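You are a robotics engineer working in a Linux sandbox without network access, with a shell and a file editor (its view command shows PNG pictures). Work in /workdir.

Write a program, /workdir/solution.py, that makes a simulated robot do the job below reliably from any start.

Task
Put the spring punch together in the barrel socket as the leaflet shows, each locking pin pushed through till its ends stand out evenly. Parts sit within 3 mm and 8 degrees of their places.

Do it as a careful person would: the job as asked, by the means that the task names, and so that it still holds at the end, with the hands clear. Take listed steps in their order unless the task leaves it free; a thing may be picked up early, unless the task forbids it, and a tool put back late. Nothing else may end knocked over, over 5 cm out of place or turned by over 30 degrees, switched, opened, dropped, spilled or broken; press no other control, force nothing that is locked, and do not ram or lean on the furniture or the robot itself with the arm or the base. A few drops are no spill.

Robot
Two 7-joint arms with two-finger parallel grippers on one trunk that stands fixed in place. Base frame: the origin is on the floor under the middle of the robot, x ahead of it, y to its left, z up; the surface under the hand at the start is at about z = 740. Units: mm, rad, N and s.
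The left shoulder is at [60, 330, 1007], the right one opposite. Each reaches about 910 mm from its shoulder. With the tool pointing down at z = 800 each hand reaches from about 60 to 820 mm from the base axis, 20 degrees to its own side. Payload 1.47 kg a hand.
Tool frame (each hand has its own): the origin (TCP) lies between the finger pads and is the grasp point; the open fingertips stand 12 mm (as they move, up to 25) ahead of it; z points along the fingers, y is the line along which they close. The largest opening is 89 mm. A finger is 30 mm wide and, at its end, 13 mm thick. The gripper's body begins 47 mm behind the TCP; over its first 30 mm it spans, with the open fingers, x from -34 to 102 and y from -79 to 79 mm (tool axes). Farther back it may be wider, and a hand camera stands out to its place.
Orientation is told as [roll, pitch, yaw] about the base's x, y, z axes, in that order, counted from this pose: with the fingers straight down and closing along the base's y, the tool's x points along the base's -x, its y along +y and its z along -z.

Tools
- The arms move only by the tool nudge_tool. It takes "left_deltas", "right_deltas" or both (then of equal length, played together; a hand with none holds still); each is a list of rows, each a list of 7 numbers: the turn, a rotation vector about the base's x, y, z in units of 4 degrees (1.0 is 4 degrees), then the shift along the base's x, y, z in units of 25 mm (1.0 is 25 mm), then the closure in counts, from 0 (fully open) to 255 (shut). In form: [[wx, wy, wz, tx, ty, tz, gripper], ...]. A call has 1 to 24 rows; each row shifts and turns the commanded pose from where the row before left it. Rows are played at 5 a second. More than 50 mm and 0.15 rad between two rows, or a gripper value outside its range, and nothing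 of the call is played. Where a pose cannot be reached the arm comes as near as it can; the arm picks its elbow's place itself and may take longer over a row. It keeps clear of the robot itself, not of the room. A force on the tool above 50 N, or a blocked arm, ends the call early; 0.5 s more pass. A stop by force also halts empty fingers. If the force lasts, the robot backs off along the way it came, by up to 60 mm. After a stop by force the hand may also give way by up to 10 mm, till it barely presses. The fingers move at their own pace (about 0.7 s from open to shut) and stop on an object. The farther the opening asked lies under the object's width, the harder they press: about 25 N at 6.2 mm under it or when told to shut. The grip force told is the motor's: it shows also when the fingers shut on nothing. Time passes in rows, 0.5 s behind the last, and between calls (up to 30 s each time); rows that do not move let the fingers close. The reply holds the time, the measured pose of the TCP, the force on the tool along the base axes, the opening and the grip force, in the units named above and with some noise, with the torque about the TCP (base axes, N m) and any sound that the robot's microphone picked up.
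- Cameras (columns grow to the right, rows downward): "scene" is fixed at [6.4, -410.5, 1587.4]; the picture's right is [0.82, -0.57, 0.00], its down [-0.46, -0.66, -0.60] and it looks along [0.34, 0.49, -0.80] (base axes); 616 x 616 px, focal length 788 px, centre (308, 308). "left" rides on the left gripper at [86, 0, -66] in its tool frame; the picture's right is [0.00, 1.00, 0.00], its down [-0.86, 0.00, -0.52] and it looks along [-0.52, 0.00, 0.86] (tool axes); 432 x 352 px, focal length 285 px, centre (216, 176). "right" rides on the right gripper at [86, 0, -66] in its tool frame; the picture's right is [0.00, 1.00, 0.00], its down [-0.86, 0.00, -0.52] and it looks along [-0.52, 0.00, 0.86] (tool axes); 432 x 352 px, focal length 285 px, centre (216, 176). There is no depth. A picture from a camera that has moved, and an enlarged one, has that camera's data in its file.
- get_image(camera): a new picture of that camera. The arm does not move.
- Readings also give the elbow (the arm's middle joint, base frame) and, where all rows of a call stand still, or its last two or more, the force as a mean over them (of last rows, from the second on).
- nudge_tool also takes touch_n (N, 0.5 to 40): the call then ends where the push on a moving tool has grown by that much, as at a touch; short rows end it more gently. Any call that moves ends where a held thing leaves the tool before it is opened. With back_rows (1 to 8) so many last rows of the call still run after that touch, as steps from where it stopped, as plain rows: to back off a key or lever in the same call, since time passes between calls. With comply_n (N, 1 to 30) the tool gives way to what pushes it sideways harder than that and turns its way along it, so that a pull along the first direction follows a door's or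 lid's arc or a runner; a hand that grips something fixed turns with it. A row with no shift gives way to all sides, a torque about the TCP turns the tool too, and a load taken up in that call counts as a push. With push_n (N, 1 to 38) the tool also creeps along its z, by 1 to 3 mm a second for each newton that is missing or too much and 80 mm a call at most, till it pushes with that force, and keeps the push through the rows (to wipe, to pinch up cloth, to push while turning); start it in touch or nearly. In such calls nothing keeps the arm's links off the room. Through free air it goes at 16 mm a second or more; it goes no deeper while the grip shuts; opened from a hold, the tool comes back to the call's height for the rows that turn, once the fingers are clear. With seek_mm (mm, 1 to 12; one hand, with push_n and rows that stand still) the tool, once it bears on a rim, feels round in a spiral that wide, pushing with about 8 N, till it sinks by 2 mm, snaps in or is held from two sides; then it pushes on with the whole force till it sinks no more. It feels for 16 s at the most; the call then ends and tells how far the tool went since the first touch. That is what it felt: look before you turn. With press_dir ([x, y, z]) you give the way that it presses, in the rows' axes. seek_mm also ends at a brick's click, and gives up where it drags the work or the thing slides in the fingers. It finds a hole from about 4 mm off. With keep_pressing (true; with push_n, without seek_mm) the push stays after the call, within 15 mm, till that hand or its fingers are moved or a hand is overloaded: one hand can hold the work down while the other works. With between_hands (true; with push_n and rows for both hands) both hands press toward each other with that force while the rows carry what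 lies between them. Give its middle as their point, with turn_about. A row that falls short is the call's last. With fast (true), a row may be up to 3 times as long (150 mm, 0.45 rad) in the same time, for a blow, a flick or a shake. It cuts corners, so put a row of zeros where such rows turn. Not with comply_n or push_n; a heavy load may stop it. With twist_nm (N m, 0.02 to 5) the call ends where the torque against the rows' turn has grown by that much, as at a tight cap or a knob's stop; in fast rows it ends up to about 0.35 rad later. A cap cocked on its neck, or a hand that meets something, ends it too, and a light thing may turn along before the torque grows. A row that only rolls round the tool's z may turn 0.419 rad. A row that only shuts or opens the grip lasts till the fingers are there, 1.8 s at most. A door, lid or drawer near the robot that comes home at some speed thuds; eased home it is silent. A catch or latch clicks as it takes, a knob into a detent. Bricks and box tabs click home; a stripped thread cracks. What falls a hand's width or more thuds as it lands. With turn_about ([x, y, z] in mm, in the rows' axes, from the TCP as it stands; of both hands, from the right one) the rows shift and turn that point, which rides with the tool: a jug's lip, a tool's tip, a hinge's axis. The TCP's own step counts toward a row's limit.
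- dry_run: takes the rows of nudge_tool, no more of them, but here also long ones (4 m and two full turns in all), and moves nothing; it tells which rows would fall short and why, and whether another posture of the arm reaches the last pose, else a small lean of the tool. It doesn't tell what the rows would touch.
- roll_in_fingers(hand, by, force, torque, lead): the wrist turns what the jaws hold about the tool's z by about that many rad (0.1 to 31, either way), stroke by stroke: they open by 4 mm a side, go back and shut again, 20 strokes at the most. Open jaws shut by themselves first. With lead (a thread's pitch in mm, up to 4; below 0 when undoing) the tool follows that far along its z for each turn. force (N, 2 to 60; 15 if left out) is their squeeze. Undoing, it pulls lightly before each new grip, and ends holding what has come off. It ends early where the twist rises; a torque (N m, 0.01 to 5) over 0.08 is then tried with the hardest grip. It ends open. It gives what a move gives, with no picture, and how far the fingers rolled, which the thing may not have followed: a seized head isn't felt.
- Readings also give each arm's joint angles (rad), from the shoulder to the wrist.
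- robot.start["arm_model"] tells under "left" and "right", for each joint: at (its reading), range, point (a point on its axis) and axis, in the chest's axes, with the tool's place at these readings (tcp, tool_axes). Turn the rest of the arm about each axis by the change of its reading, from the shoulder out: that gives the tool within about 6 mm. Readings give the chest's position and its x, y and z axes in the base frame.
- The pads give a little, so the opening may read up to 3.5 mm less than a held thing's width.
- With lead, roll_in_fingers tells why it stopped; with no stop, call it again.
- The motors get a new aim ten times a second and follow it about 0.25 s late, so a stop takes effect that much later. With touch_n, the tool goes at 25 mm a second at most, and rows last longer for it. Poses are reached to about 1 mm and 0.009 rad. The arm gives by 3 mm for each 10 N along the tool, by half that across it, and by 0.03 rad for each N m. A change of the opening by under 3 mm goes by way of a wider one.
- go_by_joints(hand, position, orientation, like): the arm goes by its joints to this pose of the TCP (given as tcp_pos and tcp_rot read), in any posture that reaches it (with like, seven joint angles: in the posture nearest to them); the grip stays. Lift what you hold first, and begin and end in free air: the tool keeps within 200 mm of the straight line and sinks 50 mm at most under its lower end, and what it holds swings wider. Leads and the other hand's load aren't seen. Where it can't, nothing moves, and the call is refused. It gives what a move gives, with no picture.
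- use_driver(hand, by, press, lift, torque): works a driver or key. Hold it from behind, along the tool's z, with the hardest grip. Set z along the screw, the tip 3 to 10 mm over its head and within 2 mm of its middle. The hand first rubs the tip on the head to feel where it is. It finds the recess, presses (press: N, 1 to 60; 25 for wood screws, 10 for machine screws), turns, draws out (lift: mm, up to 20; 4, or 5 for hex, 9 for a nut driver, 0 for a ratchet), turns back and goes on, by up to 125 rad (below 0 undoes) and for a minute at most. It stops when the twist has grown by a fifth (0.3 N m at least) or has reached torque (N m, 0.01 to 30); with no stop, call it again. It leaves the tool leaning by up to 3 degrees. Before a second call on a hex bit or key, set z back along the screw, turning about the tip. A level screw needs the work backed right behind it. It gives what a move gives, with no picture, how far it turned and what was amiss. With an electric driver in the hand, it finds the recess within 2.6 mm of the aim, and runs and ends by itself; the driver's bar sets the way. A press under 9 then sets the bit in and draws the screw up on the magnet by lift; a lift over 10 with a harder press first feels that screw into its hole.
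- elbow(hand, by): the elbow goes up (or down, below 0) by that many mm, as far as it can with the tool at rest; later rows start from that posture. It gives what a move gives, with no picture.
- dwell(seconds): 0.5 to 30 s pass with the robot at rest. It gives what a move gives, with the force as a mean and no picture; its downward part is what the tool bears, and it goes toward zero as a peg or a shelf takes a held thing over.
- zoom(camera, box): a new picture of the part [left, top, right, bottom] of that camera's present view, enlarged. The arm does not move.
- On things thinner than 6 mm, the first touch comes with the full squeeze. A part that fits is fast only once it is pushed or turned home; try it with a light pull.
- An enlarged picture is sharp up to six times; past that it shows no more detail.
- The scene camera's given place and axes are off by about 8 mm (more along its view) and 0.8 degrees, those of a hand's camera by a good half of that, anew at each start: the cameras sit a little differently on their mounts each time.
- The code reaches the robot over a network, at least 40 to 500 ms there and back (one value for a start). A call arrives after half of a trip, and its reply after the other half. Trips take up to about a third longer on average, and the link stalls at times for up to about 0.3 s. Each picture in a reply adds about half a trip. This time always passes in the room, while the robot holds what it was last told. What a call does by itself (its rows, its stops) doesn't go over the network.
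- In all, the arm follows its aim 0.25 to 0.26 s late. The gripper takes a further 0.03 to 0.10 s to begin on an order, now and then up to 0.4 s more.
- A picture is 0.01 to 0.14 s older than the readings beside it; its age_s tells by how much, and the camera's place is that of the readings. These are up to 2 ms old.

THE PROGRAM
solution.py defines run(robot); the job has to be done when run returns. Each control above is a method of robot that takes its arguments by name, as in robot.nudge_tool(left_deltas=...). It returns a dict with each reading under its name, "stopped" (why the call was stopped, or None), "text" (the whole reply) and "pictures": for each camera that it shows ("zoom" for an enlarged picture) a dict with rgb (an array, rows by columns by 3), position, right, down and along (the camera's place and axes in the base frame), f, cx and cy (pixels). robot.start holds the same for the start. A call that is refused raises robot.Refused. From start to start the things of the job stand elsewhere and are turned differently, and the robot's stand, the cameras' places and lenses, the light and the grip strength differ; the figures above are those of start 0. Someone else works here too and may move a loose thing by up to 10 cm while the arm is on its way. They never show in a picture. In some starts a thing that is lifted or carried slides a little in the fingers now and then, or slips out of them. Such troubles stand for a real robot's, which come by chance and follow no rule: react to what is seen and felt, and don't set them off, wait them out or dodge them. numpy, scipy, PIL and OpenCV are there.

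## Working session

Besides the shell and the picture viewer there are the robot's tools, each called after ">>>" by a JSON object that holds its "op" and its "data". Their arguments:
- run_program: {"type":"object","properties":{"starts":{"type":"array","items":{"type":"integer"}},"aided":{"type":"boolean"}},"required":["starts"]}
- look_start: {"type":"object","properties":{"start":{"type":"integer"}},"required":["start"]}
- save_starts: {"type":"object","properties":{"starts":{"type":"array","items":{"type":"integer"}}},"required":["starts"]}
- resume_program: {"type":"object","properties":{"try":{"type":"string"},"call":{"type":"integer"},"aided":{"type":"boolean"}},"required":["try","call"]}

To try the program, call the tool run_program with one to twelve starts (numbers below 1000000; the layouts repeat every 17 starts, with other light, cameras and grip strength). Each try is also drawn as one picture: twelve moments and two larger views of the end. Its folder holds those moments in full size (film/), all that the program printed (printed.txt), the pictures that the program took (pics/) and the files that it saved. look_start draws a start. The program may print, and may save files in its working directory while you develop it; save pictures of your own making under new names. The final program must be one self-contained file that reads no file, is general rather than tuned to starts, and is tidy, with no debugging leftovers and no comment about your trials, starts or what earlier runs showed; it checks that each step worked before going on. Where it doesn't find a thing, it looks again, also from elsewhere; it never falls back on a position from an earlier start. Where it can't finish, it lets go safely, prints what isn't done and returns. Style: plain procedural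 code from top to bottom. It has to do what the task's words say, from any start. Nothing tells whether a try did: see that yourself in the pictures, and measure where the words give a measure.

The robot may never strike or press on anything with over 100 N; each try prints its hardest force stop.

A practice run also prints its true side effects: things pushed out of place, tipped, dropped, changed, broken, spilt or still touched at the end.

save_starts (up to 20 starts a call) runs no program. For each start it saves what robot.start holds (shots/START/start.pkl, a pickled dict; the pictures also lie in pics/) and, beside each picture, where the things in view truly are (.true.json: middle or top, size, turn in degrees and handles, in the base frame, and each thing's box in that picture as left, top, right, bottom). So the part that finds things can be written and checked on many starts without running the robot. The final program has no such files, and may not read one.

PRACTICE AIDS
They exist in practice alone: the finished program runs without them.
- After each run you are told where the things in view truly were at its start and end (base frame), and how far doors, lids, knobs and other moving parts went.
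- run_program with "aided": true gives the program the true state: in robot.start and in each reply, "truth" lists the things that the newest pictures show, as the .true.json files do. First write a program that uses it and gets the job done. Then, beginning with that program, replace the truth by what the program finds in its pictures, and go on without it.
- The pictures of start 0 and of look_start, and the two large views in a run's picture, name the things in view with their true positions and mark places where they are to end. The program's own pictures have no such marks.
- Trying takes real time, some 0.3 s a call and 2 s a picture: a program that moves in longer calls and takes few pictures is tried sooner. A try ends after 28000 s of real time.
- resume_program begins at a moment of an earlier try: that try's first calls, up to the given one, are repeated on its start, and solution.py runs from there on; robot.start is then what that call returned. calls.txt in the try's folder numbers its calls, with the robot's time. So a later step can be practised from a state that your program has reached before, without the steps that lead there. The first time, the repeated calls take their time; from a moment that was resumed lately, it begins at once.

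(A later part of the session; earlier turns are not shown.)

```bash
cd /workdir && cat src/f_fit.py src/g_run.py
```

```text
# ---------------------------------------------------------------- fitting the upright parts

# The height over the bench of a part's middle where it meets the rim of what takes it.
MEETS = {"barrel": 72.5, "return spring": 119, "plunger": 121, "outer spring": 177, "collar": 162}

# Where a part does not go in at once, it is tried at these offsets; the keyed barrel is first turned by these angles.
SHIFTS = [radius * heading(step * np.pi / 3 + skew) for radius, skew, steps in (
    (0, 0, [0]), (1.4, 0, (0, 3, 1, 4, 2, 5)), (2.6, 0.5, range(6))) for step in steps]
SPINS = (0.1, -0.1, 0.2, -0.2)


def on_axis(level):
    """The point of the punch's axis at this height over the bench, by the socket and the tops that were seen."""
    x, y, z = np.transpose([cell.socket] + [top_of(part) for part in cell.fitted if part.kind in DRILLED])
    return np.array([np.interp(cell.bench + level, z, x), np.interp(cell.bench + level, z, y), cell.bench + level])


def level_of(part):
    return part.middle[2] - cell.bench


def goals_for(kind, level):
    """What gives the goals of a held part of this kind whose place is at this height."""
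    return (lambda held: pin_poses(held, level)) if kind == "pin" else seat_poses


def release_level(held):
    """Where a part is let go: in its place, but for the return spring, which the fingers cannot follow down."""
    if held.kind != "return spring":
        return SEATED[held.kind]
    return 96 - max(((finger_points(10) - held.middle) @ held.axis).min(), -12)


def seat_poses(held):
    """Goals that hold a part upright over its place, with its cross hole, if known, along the plate."""
    level = release_level(held)
    way = (level - MEETS[held.kind] - 25 - POINT_LENGTH * (held.kind == "plunger")) * Z
    upright = turn(swing(DOWN @ held.axis, Z)) @ DOWN
    yaws = YAWS if held.bore is None else cell.line - azimuth(upright @ held.bore) + np.array([0, np.pi])
    return [(on_axis(level) - turn(yaw * Z) @ upright @ held.middle, turn(yaw * Z) @ upright, way, 0.0) for yaw in yaws]


def lower_in(hand, axes, mouth):
    """Lower the held part through this mouth till it touches something. True if it has gone in."""
    held = cell.held[hand]
    rim, seat = MEETS[held.kind], release_level(held)

    def place_at(level):
        return np.array([*mouth[:2], cell.bench + level]) - axes @ held.middle
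    now = level_of(in_room(hand))
    settle(hand, place_at(now), axes, tolerance=1.5 if now > rim + 7 else 0.7)
    for level, stride, pace, force in ((rim + 3, 14, 4, 4), (rim - 5, 2.7, 1.3, 6), (seat + 3, 14, 3.5, 6),
                                       (seat - 2, 5, 1.5, 3)):
        if creep(hand, place_at(level), axes, (level - now) * Z, stride, pace, force) if level < now else False:
            return level_of(in_room(hand)) < rim - min(15, SIZE[held.kind][1] + 1)
        if level > rim and now > rim + 7:
            settle(hand, place_at(level), axes, tolerance=0.7)
        now = min(now, level)
    return True


def fit_upright(part):
    """Fetch a part of this kind and lower it into this part's place."""
    hand = take(part.kind, seat_poses)
    axes = go_before(hand, seat_poses(cell.held[hand]))[1]
    check_hold(hand)
    mouth = on_axis(MEETS[part.kind])
    trials = [(shift, 0.0) for shift in SHIFTS]
    if part.kind == "barrel":
        trials[1:1] = [(SHIFTS[0], spin) for spin in SPINS]
    for shift, spin in trials:
        if lower_in(hand, turn(spin * Z) @ axes, mouth + shift):
            break
        slide(hand, cell.aim[hand][0] + 5 * Z, pace=5)
    else:
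        raise Setback("the %s does not go in" % part.kind)
    cell.fitted.append(part)
    let_go(hand, max(max(map(height_of, cell.fitted)) + 55 - cell.aim[hand][0][2], 20) * Z)


def bore_light():
    """How light the lighter side of the barrel's bore is; the return spring makes it dark all round."""
    view = look_round(on_axis(80), 60, [[tool_axes(yaw, CAMERA_LEAN) for yaw in YAWS[::6]]], 150)[0]
    rings = np.array([arc_edge("light", on_axis(62), Z, X, radius)[1] for radius in (6, 7, 8)])
    return np.percentile(likeness(sample(view.tones, project(view, rings)), "light"), 70)


def is_in_place(part):
    """Whether the cameras show this part in the punch; if so, its pose is corrected."""
    if part.kind == "pin":
        return find_pin(part)
    if part.kind == "return spring":
        return bore_light() < cell.empty_bore - 0.6
    views = close_views(part)
    found = refit(part, views, (1.5, 1.5, 2), (0, 0, 0), (5, 3, 1.5))
    if seen(found, views) < 0.12 or np.linalg.norm(found.middle - part.middle) > 4.5:
        return False
    if part.kind in DRILLED:
        part.middle = refit(part, views, (1.5, 1.5, 0), (0, 0, 0), (4, 2, 1.2)).middle
        part.bore = find_bore(part, views)
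    return True


def confirm(part):
    if not is_in_place(part):
        raise Setback("the %s is not in its place" % part.kind)


def line_up(plunger):
    """Turn the plunger till its slot and its hole run along the socket's plate, as the barrel's holes do."""
    for _ in range(4):
        error = 0.5 if plunger.bore is None else wrap(azimuth(plunger.bore) - cell.line, np.pi)
        if abs(error) < 0.075:
            return
        twist(plunger, -error)
        confirm(plunger)
    raise Setback("the plunger does not line up")


def hand_for(goals_of):
    """A hand that can reach one of the goals which this gives for it; best the one that is already out."""
    for hand in sorted(HANDS, key=is_parked):
        if choose_goal(hand, goals_of(hand)) is not None:
            return hand
    raise NoWay("neither hand gets to the punch")


def twist(part, angle):
    """Grip the top of a fitted part and turn it by this angle."""
    place = top_of(part) + 4 * Z

    def goals_of(hand):
        return [(place, tool_axes(yaw), -40 * Z, 0.0) for yaw in YAWS
                if all(room_at(hand, place, tool_axes(yaw + share * angle), obstacles()) > 8 for share in (0.5, 1))
                and abs(posture_for(hand, place, tool_axes(yaw + angle / 2))[6]) < 2.9 - abs(angle) / 2]
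    hand = hand_for(goals_of)
    axes = go_before(hand, goals_of(hand))[1]
    set_opening(hand, opening_for(part))
    if creep(hand, place, axes, -40 * Z, 20, 8):
        raise Setback("the fingers came down on the " + part.kind)
    settle(hand, place, axes)
    # The joints' play is taken up before the fingers shut.
    slide(hand, place, turn(np.sign(angle) * 0.02 * Z) @ axes)
    set_opening(hand, 0)
    cell.aim[hand] = place, axes = pose_now(hand)
    slide(hand, place, turn(angle * Z) @ axes)
    set_opening(hand, opening_for(part))
    slide(hand, place + 45 * Z, pace=10)


# ---------------------------------------------------------------- fitting the pins

# A pin that is being pushed lies so against the side of the shut fingertips.
PUSHER = new_part("pin", np.array([35.0, 0, 21]), X)


def is_lower(level):
    return level < SEATED["outer spring"]


def host_radius(level):
    """The radius of what the pin at this height goes through."""
    return SIZE["barrel" if is_lower(level) else "plunger"][0]


def pin_poses(held, level, signs=(1, -1)):
    """Goals that hold a pin in its place; at the lower pin the hand has to lean clear of the plunger."""
    goals = []
    for direction in np.outer(signs, heading(cell.line)):
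        flat = tool_axes(azimuth(direction) + np.pi)
        for roll in (0.95, -0.95, 1.1, -1.1) if is_lower(level) else (0.0, 0.5, -0.5):
            axes = turn(roll * direction) @ turn(swing(flat @ held.axis, direction)) @ flat
            goals.append((on_axis(level) - axes @ held.middle, axes, 46 * direction, 2 * abs(roll)))
    return goals


def fit_pin(pin):
    """Fetch a pin, feel it into the cross hole at this pin's place, let go and push it through."""
    level = level_of(pin)
    hand = take("pin", goals_for("pin", level))
    place, axes = go_before(hand, pin_poses(cell.held[hand], level))
    direction, radius = axes @ cell.held[hand].axis, host_radius(level)
    for across, up, _ in SHIFTS:
        offset = across * np.cross(Z, direction) + up * Z
        mouth = place + offset - (radius + SIZE["pin"][1] / 2) * direction
        settle(hand, mouth - 7 * direction, axes, tolerance=1.5)
        if not creep(hand, mouth - 2 * direction, axes, 5 * direction, 5, 2.5):
            settle(hand, mouth - 2 * direction, axes, tolerance=0.6)
            if not creep(hand, mouth + 7 * direction, axes, 9 * direction, 3, 1.0):
                creep(hand, mouth + (radius + 15) * direction, axes, (radius + 8) * direction, 6, 1.5, force=4)
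        depth = (pose_now(hand)[0] - mouth) @ direction
        if depth > (2 * radius - 1.5 if is_lower(level) else 12):
            break
        slide(hand, cell.aim[hand][0] - (max(depth, 0) + 6) * direction, pace=4)
    else:
        raise Setback("the pin does not go in")
    cell.fitted.append(pin)
    let_go(hand, -22 * direction)
    push_pin(hand, on_axis(level) + offset - axes @ PUSHER.middle, axes, direction)


def push_pin(hand, place, axes, direction):
    """Push a pin with the side of the shut fingertips till the hand is at this place, and draw back."""
    make_fist(hand)
    way = ((place - pose_now(hand)[0]) @ direction) * direction
    settle(hand, place - way, axes, tolerance=1.5)
    creep(hand, place, axes, way, 4, 1.5, force=8)
    slide(hand, cell.aim[hand][0] - 16 * direction, pace=8)


def stub_outlines(level, excess, eye):
    """For each end that shows of a pin that lies by excess off the middle: its two flanks and its end."""
    outlines = []
    for side in (1, -1):
        out, reach = side * heading(cell.line), SIZE["pin"][1] / 2 + side * excess - CHAMFER["pin"]
        if reach > host_radius(level) + 1.5:
            outlines.append(rod_outline("steel", on_axis(level) + reach * out,
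                                        on_axis(level) + (host_radius(level) + 1) * out, 3, eye, True)[:3])
    return outlines


def find_pin(pin):
    """Whether a pin's ends show at its cross hole; if so, its middle is put where they tell."""
    level = level_of(pin)
    views = look_round(on_axis(level), 95, [[tool_axes(cell.line + side)] for side in (-np.pi / 2, np.pi / 2)], 190)

    def strength(excess):
        return np.mean([sum(mean_strength(stub[2:], view, 0.5) for stub in stub_outlines(level, excess, view.place))
                        for view in views])
    excesses = np.arange(-24, 24.1, 0.25)
    strengths = np.array([strength(excess) for excess in excesses])
    best = excesses[strengths.argmax()]
    excess = excesses[(strengths > 0.9 * strengths.max()) & (abs(excesses - best) < 2)].mean()
    if support(lambda view: sum(stub_outlines(level, excess, view.place), []), views) < 0.1:
        return False
    pin.middle = on_axis(level) + excess * heading(cell.line)
    return True


def even_out(pin):
    """Push the end that stands out farther, till both stand out evenly."""
    level, overshoot = level_of(pin), 0.0
    for tolerance in (1.1, 1.1, 1.4, 1.8, 2.2):
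        excess = (pin.middle - on_axis(level)) @ heading(cell.line)
        if abs(excess) < tolerance:
            return
        direction = -np.sign(excess) * heading(cell.line)
        goals = [(place, axes, (abs(excess) + 12) * direction, cost)
                 for place, axes, _, cost in pin_poses(PUSHER, level, [-np.sign(excess)])]
        hand = hand_for(lambda hand: goals)
        make_fist(hand)
        place, axes = go_before(hand, goals)
        push_pin(hand, place - overshoot * direction, axes, direction)
        confirm(pin)
        overshoot = np.clip(overshoot + 0.7 * (pin.middle - on_axis(level)) @ direction, -3, 3)
    raise Setback("the pin does not stand out evenly")


# ---------------------------------------------------------------- the job

def begin(robot):
    start = robot.start
    cell.robot, cell.reading = robot, start
    cell.chest = np.array([0.0, 0.0, start["chest position"][2]])
    cell.model = {hand: {key: np.array(value, float) for key, value in start["arm_model"][hand].items()}
                  for hand in HANDS}
    cell.focal = {hand: start["pictures"][hand]["f"] for hand in HANDS}
    cell.aim = {hand: pose_now(hand) for hand in HANDS}
    cell.closure = dict.fromkeys(HANDS, 0.0)
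    cell.held, cell.origin, cell.retreat = (dict.fromkeys(HANDS) for _ in range(3))
    cell.bench, cell.overviews, cell.attempt = 740.0, 0, 0
    cell.loose, cell.fitted, cell.missed, cell.failed_grips = [], [], [], []
    cell.fixtures = {"robot": [rod(shoulder(hand) - 270 * Z, shoulder(hand) + 70 * Z, 70) for hand in HANDS]
                     + [rod(np.array([-95.0, 0, 740]), np.array([-95.0, 0, 1600]), 40)],
                     "behind": [box([-395, 0, 1000], np.eye(3), (400, 2400, 2000))]}


def clear_hands():
    """Draw the hands back from whatever they were doing, put down what they hold, and park them."""
    rest(1.0)
    for hand in HANDS:
        cell.aim[hand] = pose_now(hand)
        if cell.held[hand] is not None and not has_grip(hand, cell.held[hand].kind):
            cell.held[hand] = None
        if cell.held[hand] is None and cell.closure[hand] == SHUT:
            set_opening(hand, grip_width(hand) + 10)
        if cell.retreat[hand] is not None:
            slide(hand, cell.retreat[hand], pace=6, touch_n=12)
        if cell.held[hand] is not None:
            put_back(hand)
        park(hand)


def do_step(number):
    """Do one of the leaflet's steps and check it; after a setback, first see how things stand."""
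    kind, level = STEPS[number]
    del cell.fitted[number:]
    part = new_part(kind, on_axis(level), heading(cell.line) if kind == "pin" else Z)
    if cell.attempt:
        cell.fitted.append(part)
        if not is_in_place(part):
            cell.fitted.pop()
            survey()
    if len(cell.fitted) == number:
        (fit_pin if kind == "pin" else fit_upright)(part)
        confirm(part)
    if kind == "barrel":
        cell.empty_bore = bore_light()
    elif kind == "plunger":
        line_up(part)
    elif kind == "pin":
        even_out(part)


def check_lower_pin():
    """See that the later steps have left the lower pin as it was."""
    pin = next(part for part in cell.fitted if part.kind == "pin")
    confirm(pin)
    even_out(pin)


def persist(task, *arguments):
    """Carry out a task, anew after each setback. True once it is done."""
    for attempt in range(10):
        cell.attempt = attempt
        try:
            if attempt:
                clear_hands()
            task(*arguments)
            return True
        except (Setback, cell.robot.Refused) as setback:
            print("Setback:", setback)
    return False


def run(robot):
    begin(robot)
    tasks = [("park the hands", clear_hands), ("find the socket and the parts", get_bearings),
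             ("make room round the socket", make_room)]
    tasks += [("fit the %s (leaflet, picture %d)" % (kind, number + 2), do_step, number)
              for number, (kind, _) in enumerate(STEPS)]
    tasks += [("check the lower pin", check_lower_pin)]
    while tasks and persist(*tasks[0][1:]):
        tasks.pop(0)
    persist(clear_hands)
    print("Not done: " + "; ".join(task[0] for task in tasks) if tasks else "The punch is assembled.")
```

```bash
cd /workdir && cat src/z_dev.py; ls dev; cat dev/tight.py dev/tight3.py dev/tight4.py
```

```text
# ================================================================ DEV: records and comparisons with the truth
import pickle, time, traceback, sys
np.set_printoptions(precision=1, suppress=True, linewidth=200)
NAMES = {"drilled barrel": "barrel", "return spring": "return spring", "pointed plunger": "plunger",
         "locking pin": "pin", "outer spring": "outer spring", "brass collar": "collar"}
DEV = Record(seen=0, ms=0, n=0, truth=[], calls=0, log=None, scores=[], t0=time.process_time())
_G = globals()


def log(*a):
    if DEV.log is None: DEV.log = open("log.txt", "w")
    print("[%d t%.0f v%d]" % (DEV.calls, cell.reading["time_s"], DEV.n), *a, file=DEV.log, flush=True)


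class Spy:
    def __init__(self, robot):
        self.r, self.start, self.Refused = robot, robot.start, robot.Refused
    def __getattr__(self, name):
        def call(**kw):
            r = getattr(self.r, name)(**kw)
            DEV.calls += 1
            if r.get("truth") is not None: DEV.truth = r["truth"]
            if r.get("stopped") and "as much as was asked" not in r["stopped"]: log("   STOP", r["stopped"][:110])
            if "left_joint angles" in r:
                if not hasattr(DEV, "j"): DEV.j = open("joints.txt", "w")
                f = sys._getframe(1); names = []
                while f and len(names) < 9: names.append(f.f_code.co_name); f = f.f_back
                print(DEV.calls, name, "<".join(names), *[v for h in HANDS for v in (*r[h + "_joint angles"], *r[h + "_elbow"])], file=DEV.j, flush=True)
            for l in r["text"].split("\n"):
                if any(w in l.lower() for w in ("sound", "heard", "thud", "click", "short", "lean")): log("   NOTE", l[:200])
            return r
        return call


def versus(part):
    c = [t for t in DEV.truth if NAMES.get(t["name"]) == part.kind]
    if not c: return "%s at %s (no truth)" % (part.kind, part.middle)
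    t = min(c, key=lambda t: np.linalg.norm(part.middle - t["centre"]))
    s = "%s at %s err %s tilt %.0f/%s" % (part.kind, part.middle, part.middle - t["centre"], np.degrees(np.arccos(min(1, abs(part.axis[2])))), t["tilt"])
    if part.bore is not None: s += " bore err %.1f" % np.degrees(wrap(azimuth(part.bore) - np.radians(t["yaw"]), np.pi))
    if part.kind == "pin": s += " yaw err %.1f" % np.degrees(wrap(azimuth(part.axis) - np.radians(t["yaw"]), np.pi))
    elif not stands(part): s += " yaw err %.1f" % np.degrees(wrap(azimuth(part.axis) - np.radians(t["yaw"] - 90)))
    return s


def after(name):
    def deco(f):
        inner = _G[name]
        def outer(*a, **k):
            try:
                r = inner(*a, **k)
            except Setback as e:
                if name in ("examine", "last_look"): log("  ", name, "FAILED", versus(a[-1]), DEV.scores[-1:], getattr(DEV, "ms", 0))
                raise
            f(r, *a, **k)
            return r
        _G[name] = outer
    return deco


@after("take_view")
def _(view, hand, target, width):
    DEV.n += 1
    f = sys._getframe(); names = []
    while f: names.append(f.f_code.co_name); f = f.f_back
    tag = next((n for n in names if n in ("overview", "examine", "last_look", "seeming_sag", "bore_light", "find_pin", "is_in_place", "get_bearings")), "view")
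    d = {k: v for k, v in vars(view).items() if k not in ("tones", "hidden")}
    d["rgb"] = cv2.imencode(".png", view.rgb, [cv2.IMWRITE_PNG_COMPRESSION, 1])[1]
    d.update(tag=tag, truth=DEV.truth, held=cell.held[hand] and dict(vars(cell.held[hand])), call=DEV.calls, target=target,
             socket=getattr(cell, "socket", None), line=getattr(cell, "line", None), corner=cell.corner, mount=dict(cell.mount),
             fitted=[dict(vars(p)) for p in cell.fitted], loose=[dict(vars(p)) for p in cell.loose])
    pickle.dump(d, open("v%03d_%s.pkl" % (DEV.n, tag.replace("_", "")), "wb"))
    if tag == "overview":
        DEV.all = getattr(DEV, "all", {}); DEV.all.update({(t["name"], tuple(t["centre"])): t for t in DEV.truth})


@after("support")
def _(r, *a, **k): DEV.scores = DEV.scores[-3:] + [round(float(r), 2)]
@after("mean_strength")
def _(r, *a, **k): DEV.ms = round(float(r), 2)
@after("seen")
def _(r, *a, **k): DEV.seen = round(float(r), 2)
@after("find_part")
def _(r, views, kind):
    DEV.truth = list(DEV.all.values())
    log("   stock", kind + " NONE" if r is None else versus(r), r and "%.2f" % seen(r, views))
@after("take_stock")
def _(r, views): log("  stock done", r, len(views), list(cell.fixtures), "cpu %.0f" % (time.process_time() - DEV.t0))
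@after("survey")
def _(r): DEV.all = {}
@after("get_bearings")
def _(r): DEV.all = {}; dump()
@after("calibrate")
def _(r, views, give, reaches): log("  calibrate", len(views), "%.2f" % r, cell.socket, "%.2f" % np.degrees(cell.line), *[(m * [1, 1, 1, 1e3, 1e3, 1e3]) for m in cell.mount.values()])
@after("examine")
def _(r, part): log("   examine", versus(part), DEV.seen)
@after("last_look")
def _(r, hand, part): log("   last look", hand, versus(part), DEV.ms)
@after("seeming_sag")
def _(r, hand): log("   sag", r, versus(in_room(hand)))
@after("pick_up")
def _(r, grip, goals): log("   picked", grip.hand, grip.part.kind, cell.held[grip.hand].middle, cell.held[grip.hand].axis * 57.3, "yaw %.0f" % np.degrees(yaw_and_tilt(pose_now(grip.hand)[1])[0]), "w", grip_width(grip.hand))
@after("set_down")
def _(r, hand, place, axes): log("   set down", cell.loose[-1].kind, cell.loose[-1].middle)
@after("creep")
def _(r, hand, place, *a, **k):
    if r: log("    touch", "short by", place - pose_now(hand)[0], cell.reading[hand + "_force"], cell.held[hand] and in_room(hand).middle)
@after("lower_in")
def _(r, hand, axes, mouth): log("   lower_in", r, mouth, in_room(hand).middle)
@after("bore_light")
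def _(r): log("   bore light %.2f" % r)
@after("is_in_place")
def _(r, part): log("  in place", r, versus(part), DEV.seen, DEV.scores[-1:], "off axis", part.middle - on_axis(level_of(part)))
@after("shove")
def _(r, part): log("   shoved", versus(part))
@after("twist")
def _(r, part, angle): log("   twisted %.0f" % np.degrees(angle))


def dump():
    pickle.dump({k: v for k, v in vars(cell).items() if k not in ("robot", "reading", "inland")}, open("cell_%03d.pkl" % DEV.calls, "wb"))


_persist = persist
def persist(task, *arguments):
    def wrapped(*a):
        log("==", task.__name__, *[STEPS[n][0] for n in a], "again" * bool(cell.attempt), "cpu %.0f" % (time.process_time() - DEV.t0))
        dump()
        try:
            return task(*a)
        except Exception as e:
            log("SETBACK" if isinstance(e, Setback) else "ERROR " + traceback.format_exc(), e, "|", " < ".join(f.name for f in traceback.extract_tb(e.__traceback__)[::-1] if f.name not in ("outer", "wrapped")))
            dump()
            raise
    return _persist(wrapped, *arguments)


DROPS = {"barrel": .15, "return spring": 1, "plunger": .5, "pin": .15, "outer spring": .6, "collar": .15}
_play, _dropped = play, set()
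def play(hand, poses, **options):
    """practice only: let parts fall on the way to the socket"""
    held = cell.held[hand]
    if DROPS and held is not None and sys._getframe(1).f_code.co_name == "travel" and len(poses) > 2 and sys._getframe(3).f_code.co_name.startswith("fit_") and len(cell.fitted) not in _dropped:
        _dropped.add(len(cell.fitted))
        rng = np.random.default_rng(int(cell.reading["time_s"] * 10))
        if rng.random() < DROPS[held.kind]:
            k = int(rng.uniform(0.0, 0.65) * len(poses)) + 1
            rows, (place, axes) = [], cell.aim[hand]
            for i, (p, A) in enumerate(poses[:k + 1]):
                rows.append([*(turn_vector(A @ axes.T) / np.radians(4)), *((p - place) / 25), 255 if i < k - 1 else (88.9 - 2 * SIZE[held.kind][0] - 8) / 0.35]); place, axes = p, A
            for f in range(0, len(rows), 24): cell.reading = cell.robot.nudge_tool(**{hand + "_deltas": np.array(rows[f:f + 24]).tolist()})
            log("   DROP", held.kind, in_room(hand).middle)
            rest(1.5); cell.aim[hand] = pose_now(hand); cell.held[hand] = None; cell.closure[hand] = rows[-1][6]
            raise Setback("dropped on purpose: " + held.kind)
    return _play(hand, poses, **options)


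_run = run
def run(robot):
    _run(Spy(robot))
    log("end", "cpu %.0f" % (time.process_time() - DEV.t0))
base.py
bm.py
bmc.py
bore.py
borel.py
cal1.py
cals.pkl
cals.py
cands.py
cands2.py
cands3.py
coilb.py
coilmap.py
coilset.pkl
coilset.py
e1.py
e10.py
e2.py
e3.py
e4.py
e5.py
e6.py
e7.py
e8.py
e9.py
ed.py
elb.py
exam.py
exam2.py
exam3.py
fake.py
grid.py
hy.py
hy2.py
lay.py
lying.py
lying2.py
lys.pkl
lys.py
mont.py
off.py
rec.py
res.py
sag.py
show.py
solution_035.py
standfit.py
stock.py
surveys.py
tall.py
tight.py
tight2.py
tight3.py
tight4.py
vis0.py
where.py
wire.py
"""tight.py run:call:kind ... : what the planner would do in a recorded state"""
from surveys import *
for spec in sys.argv[1:]:
    run,n,kind=spec.split(':'); run=glob.glob('/workdir/runs/'+run)[-1]
    g=program(*ALL); cell=g['cell']; cell.failed_grips=[]
    vars(cell).update(pickle.load(open(f'{run}/cell_{int(n):03d}.pkl','rb'))); cell.inland=np.full(g['PLAN_SIZE'],100.); cell.attempt=1
    cell.reading={h+'_joint angles':g['posture_for'](h,g['parking_place'](h),g['tool_axes'](g['SIDE'][h]*1.6)) for h in g['HANDS']}
    parts=[p for p in cell.loose if p.kind==kind]; t=time.time()
    print('##',spec,parts[0].middle,parts[0].axis)
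    for name,goals in (('fit',g['goals_for'](kind,g['SEATED'][kind])),('move',None)):
        r=g['choose_grip'](parts,g['HANDS'],goals)
        if r: h=g['in_tool'](r.way,r.place,r.axes); print('  ',name,r.hand,h.middle,h.axis,'room %.1f'%g['grip_room'](r.hand,r.part,r.place,r.axes))
        else: print('  ',name,None)
    for hand,place,axes,way,c in sorted(g['shoves'](parts[0]),key=lambda o:o[-1]):
        room=min(g['grip_room'](hand,parts[0],place+s*way,axes,[0]) for s in np.linspace(0,1,7))
        if room>.5: print('   shove',hand,place,axes[:,2],way,'room %.1f'%room); break
    else: print('   no shove')
    print('   %.1fs'%(time.time()-t))
from surveys import *
for spec in sys.argv[1:]:
    run,n,kind=spec.split(':'); run=glob.glob('/workdir/runs/'+run)[-1]
    g=program(*ALL); cell=g['cell']
    vars(cell).update(pickle.load(open(f'{run}/cell_{int(n):03d}.pkl','rb'))); cell.inland=np.full(g['PLAN_SIZE'],100.); cell.attempt=1
    cell.reading={h+'_joint angles':g['posture_for'](h,g['parking_place'](h),g['tool_axes'](g['SIDE'][h]*1.6)) for h in g['HANDS']}
    part=[p for p in cell.loose if p.kind==kind][0]
    print(spec,part.middle,part.axis,[(p.kind,p.middle) for p in cell.loose],[(s.middle,s.axes[:,0]) for s in cell.fixtures['stand']], cell.socket)
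    print('gap',g['gap'](g['part_points'](part)+3*g['Z'],g['obstacles']([part])),[g['free_run'](part,s*part.axis) for s in (1,-1)])
    for hand,place,axes,way,c in sorted(g['shoves'](part),key=lambda o:o[-1])[:40]:
        print('  ',hand,place,axes[:,2],way,'%.1f'%c,np.array([g['room_at'](hand,place+s*way,axes,g['obstacles']()) for s in np.linspace(0,1,4)]).round(1),np.array([g['grip_room'](hand,part,place+s*way,axes,[0]) for s in np.linspace(0,1,4)]).round(1))
from surveys import *
for spec in sys.argv[1:]:
    run,n,kind=spec.split(':'); run=glob.glob('/workdir/runs/'+run)[-1]
    g=program(*ALL); cell=g['cell']
    vars(cell).update(pickle.load(open(f'{run}/cell_{int(n):03d}.pkl','rb'))); cell.inland=np.full(g['PLAN_SIZE'],100.); cell.attempt=1
    cell.reading={h+'_joint angles':g['posture_for'](h,g['parking_place'](h),g['tool_axes'](g['SIDE'][h]*1.6)) for h in g['HANDS']}
    part=[p for p in cell.loose if p.kind==kind][0]; print(spec); L=[]
    for hand,place,axes,way,c in g['shoves'](part):
        body=np.array([g['room_at'](hand,place+s*way,axes,g['obstacles']()) for s in np.linspace(0,1,4)])
        f=np.array([g['gap'](place+s*way+g['finger_points'](0)@axes.T+3*g['Z'],g['obstacles']([part])) for s in np.linspace(0,1,4)])
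        L.append((min(body.min()-3,f.min()),hand,place,axes[:,2],axes[:,1],way,body.round(1),f.round(1)))
    for l in sorted(L,key=lambda l:-l[0])[:8]: print('  %.1f'%l[0],*l[1:])
```

```bash
cd /workdir && grep -n -E "==|SETBACK|DROP|stock |STOP|shoved" runs/036_start270/log.txt | cut -c1-220 | head -120; cat dev/surveys.py dev/where.py dev/show.py
```

```text
1:[0 t0 v0] == clear_hands  cpu 0
2:[5 t9 v0] == outer  cpu 0
5:[45 t49 v12]    stock barrel at [238.4  61.2 782.5] err [1.4 0.2 0.5] tilt 0/0 0.77
6:[45 t49 v12]    stock plunger at [368.2  34.3 816. ] err [ 1.2 -0.7  0. ] tilt 0/0 0.71
7:[45 t49 v12]    stock collar at [463.4  -0.9 744. ] err [1.4 0.1 0. ] tilt 0/0 0.65
8:[45 t49 v12]    stock outer spring at [ 473.1 -113.8  759. ] err [ 2.1 -0.8  0. ] tilt 0/0 0.23
9:[45 t49 v12]    stock pin at [ 423.8 -129.8  743. ] err [ 0.8 -0.8  0. ] tilt 90/0 yaw err 0.0 0.71
10:[45 t49 v12]    stock pin at [240.6 -82.4 743. ] err [ 0.6 -0.4  0. ] tilt 90/0 yaw err 0.3 0.68
11:[45 t49 v12]    stock return spring at [377.4  91.6 768. ] err [ 1.4 -0.4  0. ] tilt 0/0 0.49
12:[45 t49 v12]   stock done True 12 ['robot', 'behind', 'socket', 'unseen', 'leaflet', 'rest', 'stand'] cpu 53
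16:[101 t154 v29]    stock barrel at [236.8  61.3 782.5] err [-0.2  0.3  0.5] tilt 0/0 0.69
17:[101 t154 v29]    stock plunger at [366.7  34.5 816. ] err [-0.3 -0.5  0. ] tilt 0/0 0.73
18:[101 t154 v29]    stock collar at [463.1  -0.1 744. ] err [1.1 0.9 0. ] tilt 0/0 0.65
19:[101 t154 v29]    stock outer spring at [ 472.1 -111.7  759. ] err [1.1 1.3 0. ] tilt 0/0 0.25
20:[101 t154 v29]    stock pin at [ 423.4 -129.3  743. ] err [ 0.4 -0.3  0. ] tilt 90/0 yaw err 0.4 0.72
21:[101 t154 v29]    stock pin at [239.7 -82.4 743. ] err [-0.3 -0.4  0. ] tilt 90/0 yaw err 0.5 0.69
22:[101 t154 v29]    stock return spring at [376.   92.7 768. ] err [0.  0.7 0. ] tilt 0/0 0.52
23:[101 t154 v29]   stock done True 12 ['robot', 'behind', 'socket', 'unseen', 'leaflet', 'rest', 'stand'] cpu 98
24:[101 t154 v29] == make_room  cpu 98
32:[136 t234 v33] == do_step barrel  cpu 101
43:[201 t313 v44] == do_step return spring  cpu 103
48:[227 t354 v48]    DROP return spring [375.7  93.1 932.2]
49:[228 t356 v48] SETBACK dropped on purpose: return spring | play < travel < go_before < fit_upright < do_step
50:[231 t362 v48] == do_step return spring again cpu 106
53:[278 t418 v61]    stock plunger at [367.   34.9 816. ] err [-0.  -0.1  0. ] tilt 0/0 0.71
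54:[278 t418 v61]    stock collar at [463.1   0.4 744. ] err [1.1 1.4 0. ] tilt 0/0 0.68
55:[278 t418 v61]    stock outer spring at [ 472.  -111.5  759. ] err [1.  1.5 0. ] tilt 0/0 0.24
56:[278 t418 v61]    stock pin at [ 423.7 -129.1  743. ] err [ 0.7 -0.1  0. ] tilt 90/0 yaw err 0.9 0.74
57:[278 t418 v61]    stock pin at [514.4 100.6 743. ] err [-1.6  0.6  0. ] tilt 90/11 yaw err 1.6 0.71
58:[278 t418 v61]    stock return spring at [357.5  84.8 761. ] err [2.5 1.8 0. ] tilt 90/90 yaw err -177.4 0.51
59:[278 t418 v61]   stock done True 12 ['robot', 'behind', 'socket', 'unseen', 'leaflet', 'rest', 'stand'] cpu 151
62:[297 t474 v65] SETBACK no way to take the return spring | approach < pick_up < take < fit_upright < do_step
63:[300 t480 v65] == do_step return spring again cpu 152
66:[347 t538 v78]    stock plunger at [366.8  34.7 816. ] err [-0.2 -0.3  0. ] tilt 0/0 0.72
67:[347 t538 v78]    stock collar at [463.7   0.2 744. ] err [1.7 1.2 0. ] tilt 0/0 0.66
68:[347 t538 v78]    stock outer spring at [ 471.1 -111.2  759. ] err [0.1 1.8 0. ] tilt 0/0 0.26
69:[347 t538 v78]    stock pin at [515.5 101.1 743. ] err [-0.5  1.1  0. ] tilt 90/11 yaw err 1.2 0.75
70:[347 t538 v78]    stock pin at [ 423.1 -129.1  743. ] err [ 0.1 -0.1  0. ] tilt 90/0 yaw err 0.3 0.71
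71:[347 t538 v78]    stock return spring at [357.3  85.7 761. ] err [2.3 2.7 0. ] tilt 90/90 yaw err -179.1 0.44
72:[347 t538 v78]   stock done True 12 ['robot', 'behind', 'socket', 'unseen', 'leaflet', 'rest', 'stand'] cpu 193
74:[371 t627 v81]    shoved return spring at [326.8  70.4 760.6] err [ 28.8 -36.6  15.6] tilt 90/90 yaw err 154.0
76:[381 t643 v84] SETBACK the return spring is not where it seemed to be | examine < take < fit_upright < do_step
77:[384 t650 v84] == do_step return spring again cpu 215
80:[430 t703 v97]    stock plunger at [366.7  34.7 816. ] err [-0.3 -0.3  0. ] tilt 0/0 0.73
81:[430 t703 v97]    stock collar at [463.2   0.4 744. ] err [1.2 1.4 0. ] tilt 0/0 0.66
82:[430 t703 v97]    stock outer spring at [ 472.1 -112.1  759. ] err [1.1 0.9 0. ] tilt 0/0 0.28
83:[430 t703 v97]    stock pin at [ 423.4 -129.3  743. ] err [ 0.4 -0.3  0. ] tilt 90/0 yaw err 0.5 0.73
84:[430 t703 v97]    stock pin at [515.  100.7 743. ] err [-1.   0.7  0. ] tilt 90/11 yaw err 0.6 0.72
85:[430 t703 v97]    stock return spring at [297.5 107.4 745. ] err [-0.5  0.4  0. ] tilt 90/90 yaw err -179.3 0.68
86:[430 t703 v97]   stock done True 12 ['robot', 'behind', 'socket', 'unseen', 'leaflet', 'rest', 'stand'] cpu 260
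93:[485 t813 v102] == do_step plunger  cpu 264
99:[521 t861 v108]    DROP plunger [349.1 -16.  872.9]
100:[522 t863 v108] SETBACK dropped on purpose: plunger | play < travel < go_before < fit_upright < do_step
101:[525 t868 v108] == do_step plunger again cpu 266
103:[578 t929 v123]    stock plunger at [402.3 -67.5 749. ] err [-0.7  0.5 -1. ] tilt 90/91 yaw err -1.3 0.52
104:[578 t929 v123]    stock collar at [462.7  -0.3 744. ] err [0.7 0.7 0. ] tilt 0/0 0.63
105:[578 t929 v123]    stock outer spring at [521.9 -84.8 759. ] err [0.9 0.2 0. ] tilt 0/0 0.08
106:[578 t929 v123]    stock pin at [515.2 100.6 743. ] err [-0.8  0.6  0. ] tilt 90/11 yaw err 1.8 0.70
107:[578 t929 v123]    stock pin at [ 423.  -129.1  743. ] err [ 0.  -0.1  0. ] tilt 90/0 yaw err 0.8 0.71
108:[578 t929 v123]   stock done True 12 ['robot', 'behind', 'socket', 'unseen', 'leaflet', 'rest', 'stand'] cpu 309
117:[669 t1078 v133] == do_step pin  cpu 313
124:[750 t1186 v142] == do_step outer spring  cpu 317
126:[764 t1221 v145] SETBACK the outer spring is not where it seemed to be | examine < take < fit_upright < do_step
127:[767 t1227 v145] == do_step outer spring again cpu 318
129:[819 t1288 v160]    stock collar at [462.7  -0.4 744. ] err [0.7 0.6 0. ] tilt 0/0 0.60
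130:[819 t1288 v160]    stock outer spring NONE None
131:[819 t1288 v160]    stock pin at [514.5 100.8 743. ] err [-1.5  0.8  0. ] tilt 90/11 yaw err 1.2 0.75
132:[819 t1288 v160]   stock done False 12 ['robot', 'behind', 'socket', 'unseen', 'leaflet', 'rest', 'stand'] cpu 356
133:[861 t1364 v172]    stock collar at [463.2  -0.2 744. ] err [1.2 0.8 0. ] tilt 0/0 0.67
134:[861 t1364 v172]    stock outer spring at [456.9   0.6 752. ] err [-64.1  85.6  -7. ] tilt 90/0 yaw err 34.7 0.08
135:[861 t1364 v172]    stock pin at [514.9 100.8 743. ] err [-1.1  0.8  0. ] tilt 90/11 yaw err 1.6 0.75
136:[861 t1364 v172]   stock done True 24 ['robot', 'behind', 'socket', 'unseen', 'leaflet', 'rest', 'stand'] cpu 413
138:[870 t1406 v175] SETBACK the outer spring is not where it seemed to be | examine < take < fit_upright < do_step
139:[873 t1413 v175] == do_step outer spring again cpu 414
141:[925 t1475 v190]    stock collar at [462.2  -0.2 744. ] err [0.2 0.8 0. ] tilt 0/0 0.70
142:[925 t1475 v190]    stock outer spring at [ 354.3 -240.   761.8] err [-166.7 -155.     2.8] tilt 17/0 0.06
143:[925 t1475 v190]    stock pin at [513.8 100.7 743. ] err [-2.2  0.7  0. ] tilt 90/11 yaw err 2.1 0.69
144:[925 t1475 v190]   stock done True 12 ['robot', 'behind', 'socket', 'unseen', 'leaflet', 'rest', 'stand'] cpu 449
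146:[934 t1516 v193] SETBACK the outer spring is not where it seemed to be | examine < take < fit_upright < do_step
147:[937 t1522 v193] == do_step outer spring again cpu 450
149:[989 t1584 v208]    stock collar at [462.3   0.1 744. ] err [0.3 1.1 0. ] tilt 0/0 0.66
150:[989 t1584 v208]    stock outer spring at [520.9 -88.3 758.5] err [-0.1 -3.3 -0.5] tilt 85/0 yaw err 61.1 0.06
151:[989 t1584 v208]    stock pin at [514.8 100.6 743. ] err [-1.2  0.6  0. ] tilt 90/11 yaw err 1.0 0.72
152:[989 t1584 v208]   stock done True 12 ['robot', 'behind', 'socket', 'unseen', 'leaflet', 'rest', 'stand'] cpu 482
154:[1000 t1637 v211] SETBACK the outer spring is not where it seemed to be | examine < take < fit_upright < do_step
155:[1003 t1644 v211] == do_step outer spring again cpu 483
157:[1055 t1704 v226]    stock collar at [463.4   0.5 744. ] err [1.4 1.5 0. ] tilt 0/0 0.66
158:[1055 t1704 v226]    stock outer spring at [ 292.9 -238.9  767. ] err [-228.1 -153.9    8. ] tilt 0/0 0.07
159:[1055 t1704 v226]    stock pin at [515.6 101.4 743. ] err [-0.4  1.4  0. ] tilt 90/11 yaw err 1.9 0.72
160:[1055 t1704 v226]   stock done True 12 ['robot', 'behind', 'socket', 'unseen', 'leaflet', 'rest', 'stand'] cpu 516
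162:[1064 t1747 v229] SETBACK the outer spring is not where it seemed to be | examine < take < fit_upright < do_step
163:[1067 t1752 v229] == do_step outer spring again cpu 517
165:[1119 t1814 v244]    stock collar at [462.   -0.5 744. ] err [0.  0.5 0. ] tilt 0/0 0.67
166:[1119 t1814 v244]    stock outer spring NONE None
167:[1119 t1814 v244]    stock pin at [513.9 100.8 743. ] err [-2.1  0.8  0. ] tilt 90/11 yaw err 1.6 0.72
168:[1119 t1814 v244]   stock done False 12 ['robot', 'behind', 'socket', 'unseen', 'leaflet', 'rest', 'stand'] cpu 551
169:[1161 t1891 v256]    stock collar at [462.5  -0.  744. ] err [0.5 1.  0. ] tilt 0/0 0.67
170:[1161 t1891 v256]    stock outer spring at [ 345.4 -255.6  783. ] err [-175.6 -170.6   24. ] tilt 0/0 0.06
171:[1161 t1891 v256]    stock pin at [514.3 100.7 743. ] err [-1.7  0.7  0. ] tilt 90/11 yaw err 1.3 0.73
172:[1161 t1891 v256]   stock done True 24 ['robot', 'behind', 'socket', 'unseen', 'leaflet', 'rest', 'stand'] cpu 607
174:[1170 t1933 v259] SETBACK the outer spring is not where it seemed to be | examine < take < fit_upright < do_step
175:[1173 t1938 v259] == do_step outer spring again cpu 607
177:[1225 t1999 v274]    stock collar at [462.3  -0.1 744. ] err [0.3 0.9 0. ] tilt 0/0 0.67
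178:[1225 t1999 v274]    stock outer spring at [ 314.2 -148.2  773. ] err [-206.8  -63.2   14. ] tilt 0/0 0.04
179:[1225 t1999 v274]    stock pin at [514.4 100.9 743. ] err [-1.6  0.9  0. ] tilt 90/11 yaw err 0.5 0.69
180:[1225 t1999 v274]   stock done True 12 ['robot', 'behind', 'socket', 'unseen', 'leaflet', 'rest', 'stand'] cpu 644
182:[1236 t2048 v277] SETBACK the outer spring is not where it seemed to be | examine < take < fit_upright < do_step
183:[1239 t2055 v277] == do_step outer spring again cpu 646
185:[1291 t2117 v292]    stock collar at [462.7  -0.3 744. ] err [0.7 0.7 0. ] tilt 0/0 0.67
186:[1291 t2117 v292]    stock outer spring at [ 354.7 -279.5  767. ] err [-166.3 -194.5    8. ] tilt 0/0 0.06
187:[1291 t2117 v292]    stock pin at [514.2 100.4 743. ] err [-1.8  0.4  0. ] tilt 90/11 yaw err 1.1 0.72
188:[1291 t2117 v292]   stock done True 12 ['robot', 'behind', 'socket', 'unseen', 'leaflet', 'rest', 'stand'] cpu 681
190:[1300 t2158 v295] SETBACK the outer spring is not where it seemed to be | examine < take < fit_upright < do_step
191:[1303 t2164 v295] == do_step outer spring again cpu 681
193:[1355 t2223 v310]    stock collar at [463.    0.4 744. ] err [1.  1.4 0. ] tilt 0/0 0.68
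194:[1355 t2223 v310]    stock outer spring at [320.7 -73.4 767. ] err [-200.3   11.6    8. ] tilt 0/0 0.06
195:[1355 t2223 v310]    stock pin at [515.1 100.8 743. ] err [-0.9  0.8  0. ] tilt 90/11 yaw err -0.0 0.73
196:[1355 t2223 v310]   stock done True 12 ['robot', 'behind', 'socket', 'unseen', 'leaflet', 'rest', 'stand'] cpu 713
198:[1364 t2263 v313] SETBACK the outer spring is not where it seemed to be | examine < take < fit_upright < do_step
199:[1367 t2269 v313] == do_step outer spring again cpu 714
"""recorded surveys: helpers"""
from off import *
import re,time
ALL='a_head b_motion c_cam d_fit d_stock e_act f_fit g_run'.split()
def surveys(run):
    """(last view number, count) of each take_stock of a run"""
    return [(int(m[0]),int(m[1])) for m in re.findall(r'v(\d+)\]\s+stock done \w+ (\d+)',open(run+'/log.txt').read())]
def setup(g,run,n,count=12):
    fs=[f for f in sorted(glob.glob(run+'/v???_overview.pkl')) if int(os.path.basename(f)[1:4])<=n][-count:]
    V=[load(f) for f in fs]; cell=g['cell']
    ds=[pickle.load(open(f,'rb')) for f in sorted(glob.glob(run+'/cell_*.pkl'),key=lambda f:int(f.split('_')[-1][:-4]))]
    d=next(d for d in ds if d['loose']); vars(cell).update(d); cell.missed=[]; cell.loose=[]
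    cell.fixtures={k:v for k,v in cell.fixtures.items() if k in('robot','socket','unseen','behind')}
    cell.fitted=[Record(**p) for p in V[-1].fitted]; cell.corner=V[-1].corner
    return V
def R(s): return glob.glob('/workdir/runs/*start%s'%s)[-1]
"""where.py kind run firstview... : crops of the overview pictures round the true place of a part"""
from off import *
g=program(*'a_head b_motion c_cam d_fit d_stock'.split())
kind=sys.argv[1]; ims=[]
for spec in sys.argv[2:]:
    run,n=spec.split(':'); n=int(n); run=glob.glob('/workdir/runs/*start'+run)[-1]
    V=[v for v in views(run,'overview') if n-12<int(os.path.basename(v.file)[1:4])<=n]
    T=[t for t in truths(V) if NAMES.get(t['name'])==kind]
    print(spec,[(t['centre'],t['tilt'],t['yaw']) for t in T])
    if not T: continue
    c=np.array(T[0]['centre'],float)
    V=sorted(V,key=lambda v:np.linalg.norm(g['project'](v,c)-v.centre))[:8:2]
    for v in V:
        p=g['project'](v,c); im=cv2.getRectSubPix(v.rgb,(110,110),tuple(map(float,p)))
        im=cv2.resize(im,None,fx=4,fy=4,interpolation=cv2.INTER_CUBIC); cv2.putText(im,spec,(3,14),0,.5,(255,255,0),1); ims.append(im)
sheet(ims,4,'/workdir/pics/where.png')
"""show.py out cols scale gamma pkl..."""
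import sys,pickle,cv2,numpy as np
from PIL import Image, ImageDraw
out=sys.argv[1]; cols=int(sys.argv[2]); sc=float(sys.argv[3]); g=float(sys.argv[4]); fs=sys.argv[5:]
ims=[]
for f in fs:
    d=pickle.load(open(f,'rb')); im=d['rgb'] if d['rgb'].ndim==3 else cv2.imdecode(d['rgb'],1)
    im=((im/255.)**g*255).astype(np.uint8)
    i=Image.fromarray(im); i=i.resize((int(i.width*sc),int(i.height*sc)),Image.LANCZOS)
    ImageDraw.Draw(i).text((3,3),f.split('/')[-2][4:]+' '+f.split('/')[-1][:-4],fill=(255,255,0)); ims.append(i)
w=max(i.width for i in ims); h=max(i.height for i in ims)
W=Image.new('RGB',(w*cols,h*((len(ims)+cols-1)//cols)))
for k,i in enumerate(ims): W.paste(i,((k%cols)*w,(k//cols)*h))
W.save(out); print(W.size)
```

```bash
cd /workdir && grep -n -E "==|SETBACK|DROP|stock |STOP|shoved|examine" runs/036_start282/log.txt | cut -c1-220 | tail -60; ls runs/036_start282/cell*
```

```text
126:[806 t1374 v149] SETBACK the outer spring is not in its place | confirm < do_step
127:[809 t1381 v149] == do_step outer spring again cpu 214
129:[819 t1397 v152] == do_step collar  cpu 215
130:[828 t1413 v155]    examine collar at [ 414.7 -175.8  744. ] err [-0.3  0.2  0. ] tilt 0/0 0.96
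134:[843 t1435 v156]    DROP collar [ 415.7 -176.1  927.6]
135:[844 t1437 v156] SETBACK dropped on purpose: collar | play < travel < go_before < fit_upright < do_step
136:[847 t1445 v156] == do_step collar again cpu 216
138:[900 t1513 v171]    stock collar at [ 427.3 -172.3  744. ] err [-0.7  0.7  0. ] tilt 0/0 0.79
139:[900 t1513 v171]    stock pin at [257.7  45.9 743. ] err [-2.3 -0.1  0. ] tilt 90/56 yaw err 0.3 0.70
140:[900 t1513 v171]   stock done True 12 ['robot', 'behind', 'socket', 'unseen', 'leaflet', 'rest', 'stand'] cpu 234
141:[909 t1543 v174]    examine collar at [ 428.  -172.8  744. ] err [0.  0.2 0. ] tilt 0/0 0.93
147:[951 t1602 v178] == do_step pin  cpu 236
148:[960 t1617 v181]    examine pin at [259.8  46.  743. ] err [-0.2 -0.   0. ] tilt 90/56 yaw err 0.3 0.62
153:[979 t1650 v182] SETBACK the pin slipped out of the fingers | play < play < travel < go_before < fit_pin < do_step
154:[983 t1660 v182] == do_step pin again cpu 237
156:[1034 t1730 v196]    stock pin at [331.8  -6.2 743. ] err [-2.2 -0.2  0. ] tilt 90/34 yaw err 1.4 0.78
157:[1034 t1730 v196]   stock done True 12 ['robot', 'behind', 'socket', 'unseen', 'leaflet', 'rest', 'stand'] cpu 251
158:[1046 t1762 v199]    examine pin at [332.6  -6.2 743. ] err [-1.4 -0.2  0. ] tilt 90/34 yaw err 0.4 0.74
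159:[1046 t1762 v199] SETBACK no way to take the pin | shove < move_aside < take < fit_pin < do_step
160:[1049 t1796 v199] == do_step pin again cpu 279
162:[1099 t1865 v213]    stock pin at [331.2  -6.3 743. ] err [-2.8 -0.3  0. ] tilt 90/34 yaw err -0.5 0.76
163:[1099 t1865 v213]   stock done True 12 ['robot', 'behind', 'socket', 'unseen', 'leaflet', 'rest', 'stand'] cpu 293
164:[1109 t1897 v216]    examine pin at [333.6  -6.8 743. ] err [-0.4 -0.8  0. ] tilt 90/34 yaw err 1.5 0.68
165:[1109 t1897 v216] SETBACK no way to take the pin | shove < move_aside < take < fit_pin < do_step
166:[1112 t1926 v216] == do_step pin again cpu 316
168:[1162 t1993 v230]    stock pin at [331.5  -6.5 743. ] err [-2.5 -0.5  0. ] tilt 90/34 yaw err 0.8 0.76
169:[1162 t1993 v230]   stock done True 12 ['robot', 'behind', 'socket', 'unseen', 'leaflet', 'rest', 'stand'] cpu 331
170:[1175 t2039 v233]    examine pin at [333.6  -6.4 743. ] err [-0.4 -0.4  0. ] tilt 90/34 yaw err -1.2 0.69
171:[1175 t2039 v233] SETBACK no way to take the pin | shove < move_aside < take < fit_pin < do_step
172:[1178 t2069 v233] == do_step pin again cpu 357
174:[1228 t2135 v247]    stock pin at [331.5  -6.1 743. ] err [-2.5 -0.1  0. ] tilt 90/34 yaw err -0.4 0.79
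175:[1228 t2135 v247]   stock done True 12 ['robot', 'behind', 'socket', 'unseen', 'leaflet', 'rest', 'stand'] cpu 371
176:[1238 t2169 v250]    examine pin at [333.   -6.8 743. ] err [-1.  -0.8  0. ] tilt 90/34 yaw err -0.3 0.74
177:[1238 t2169 v250] SETBACK no way to take the pin | shove < move_aside < take < fit_pin < do_step
178:[1241 t2201 v250] == do_step pin again cpu 396
180:[1291 t2270 v264]    stock pin at [331.1  -6.5 743. ] err [-2.9 -0.5  0. ] tilt 90/34 yaw err -0.3 0.73
181:[1291 t2270 v264]   stock done True 12 ['robot', 'behind', 'socket', 'unseen', 'leaflet', 'rest', 'stand'] cpu 410
182:[1301 t2302 v267]    examine pin at [332.9  -6.6 743. ] err [-1.1 -0.6  0. ] tilt 90/34 yaw err 2.3 0.72
183:[1301 t2302 v267] SETBACK no way to take the pin | shove < move_aside < take < fit_pin < do_step
184:[1304 t2337 v267] == do_step pin again cpu 440
186:[1354 t2406 v281]    stock pin at [332.   -6.9 743. ] err [-2.  -0.9  0. ] tilt 90/34 yaw err 0.6 0.77
187:[1354 t2406 v281]   stock done True 12 ['robot', 'behind', 'socket', 'unseen', 'leaflet', 'rest', 'stand'] cpu 455
188:[1366 t2438 v284]    examine pin at [332.5  -6.4 743. ] err [-1.5 -0.4  0. ] tilt 90/34 yaw err 0.3 0.74
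189:[1366 t2438 v284] SETBACK no way to take the pin | shove < move_aside < take < fit_pin < do_step
190:[1369 t2469 v284] == do_step pin again cpu 479
192:[1419 t2537 v298]    stock pin at [331.5  -5.9 743. ] err [-2.5  0.1  0. ] tilt 90/34 yaw err 0.1 0.79
193:[1419 t2537 v298]   stock done True 12 ['robot', 'behind', 'socket', 'unseen', 'leaflet', 'rest', 'stand'] cpu 494
194:[1429 t2569 v301]    examine pin at [333.5  -6.6 743. ] err [-0.5 -0.6  0. ] tilt 90/34 yaw err 1.4 0.7
195:[1429 t2569 v301] SETBACK no way to take the pin | shove < move_aside < take < fit_pin < do_step
196:[1432 t2597 v301] == do_step pin again cpu 515
198:[1482 t2665 v315]    stock pin at [331.3  -5.8 743. ] err [-2.7  0.2  0. ] tilt 90/34 yaw err 0.7 0.75
199:[1482 t2665 v315]   stock done True 12 ['robot', 'behind', 'socket', 'unseen', 'leaflet', 'rest', 'stand'] cpu 530
200:[1494 t2710 v318]    examine pin at [333.1  -6.8 743. ] err [-0.9 -0.8  0. ] tilt 90/34 yaw err 0.0 0.74
201:[1494 t2710 v318] SETBACK no way to take the pin | shove < move_aside < take < fit_pin < do_step
202:[1497 t2740 v318] == do_step pin again cpu 557
204:[1547 t2809 v332]    stock pin at [331.7  -6.2 743. ] err [-2.3 -0.2  0. ] tilt 90/34 yaw err 0.9 0.81
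205:[1547 t2809 v332]   stock done True 12 ['robot', 'behind', 'socket', 'unseen', 'leaflet', 'rest', 'stand'] cpu 571
206:[1559 t2843 v335]    examine pin at [333.2  -5.8 743. ] err [-0.8  0.2  0. ] tilt 90/34 yaw err 0.3 0.73
207:[1559 t2843 v335] SETBACK no way to take the pin | shove < move_aside < take < fit_pin < do_step
208:[1559 t2843 v335] == clear_hands  cpu 595
runs/036_start282/cell_000.pkl
runs/036_start282/cell_005.pkl
runs/036_start282/cell_092.pkl
runs/036_start282/cell_1046.pkl
runs/036_start282/cell_1049.pkl
runs/036_start282/cell_1109.pkl
runs/036_start282/cell_1112.pkl
runs/036_start282/cell_1175.pkl
runs/036_start282/cell_1178.pkl
runs/036_start282/cell_1238.pkl
runs/036_start282/cell_1241.pkl
runs/036_start282/cell_1301.pkl
runs/036_start282/cell_1304.pkl
runs/036_start282/cell_1366.pkl
runs/036_start282/cell_1369.pkl
runs/036_start282/cell_1429.pkl
runs/036_start282/cell_1432.pkl
runs/036_start282/cell_1494.pkl
runs/036_start282/cell_1497.pkl
runs/036_start282/cell_1559.pkl
runs/036_start282/cell_159.pkl
runs/036_start282/cell_191.pkl
runs/036_start282/cell_194.pkl
runs/036_start282/cell_293.pkl
runs/036_start282/cell_328.pkl
runs/036_start282/cell_331.pkl
runs/036_start282/cell_442.pkl
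runs/036_start282/cell_447.pkl
runs/036_start282/cell_587.pkl
runs/036_start282/cell_667.pkl
runs/036_start282/cell_695.pkl
runs/036_start282/cell_698.pkl
runs/036_start282/cell_806.pkl
runs/036_start282/cell_809.pkl
runs/036_start282/cell_819.pkl
runs/036_start282/cell_844.pkl
runs/036_start282/cell_847.pkl
runs/036_start282/cell_951.pkl
runs/036_start282/cell_979.pkl
runs/036_start282/cell_983.pkl
```

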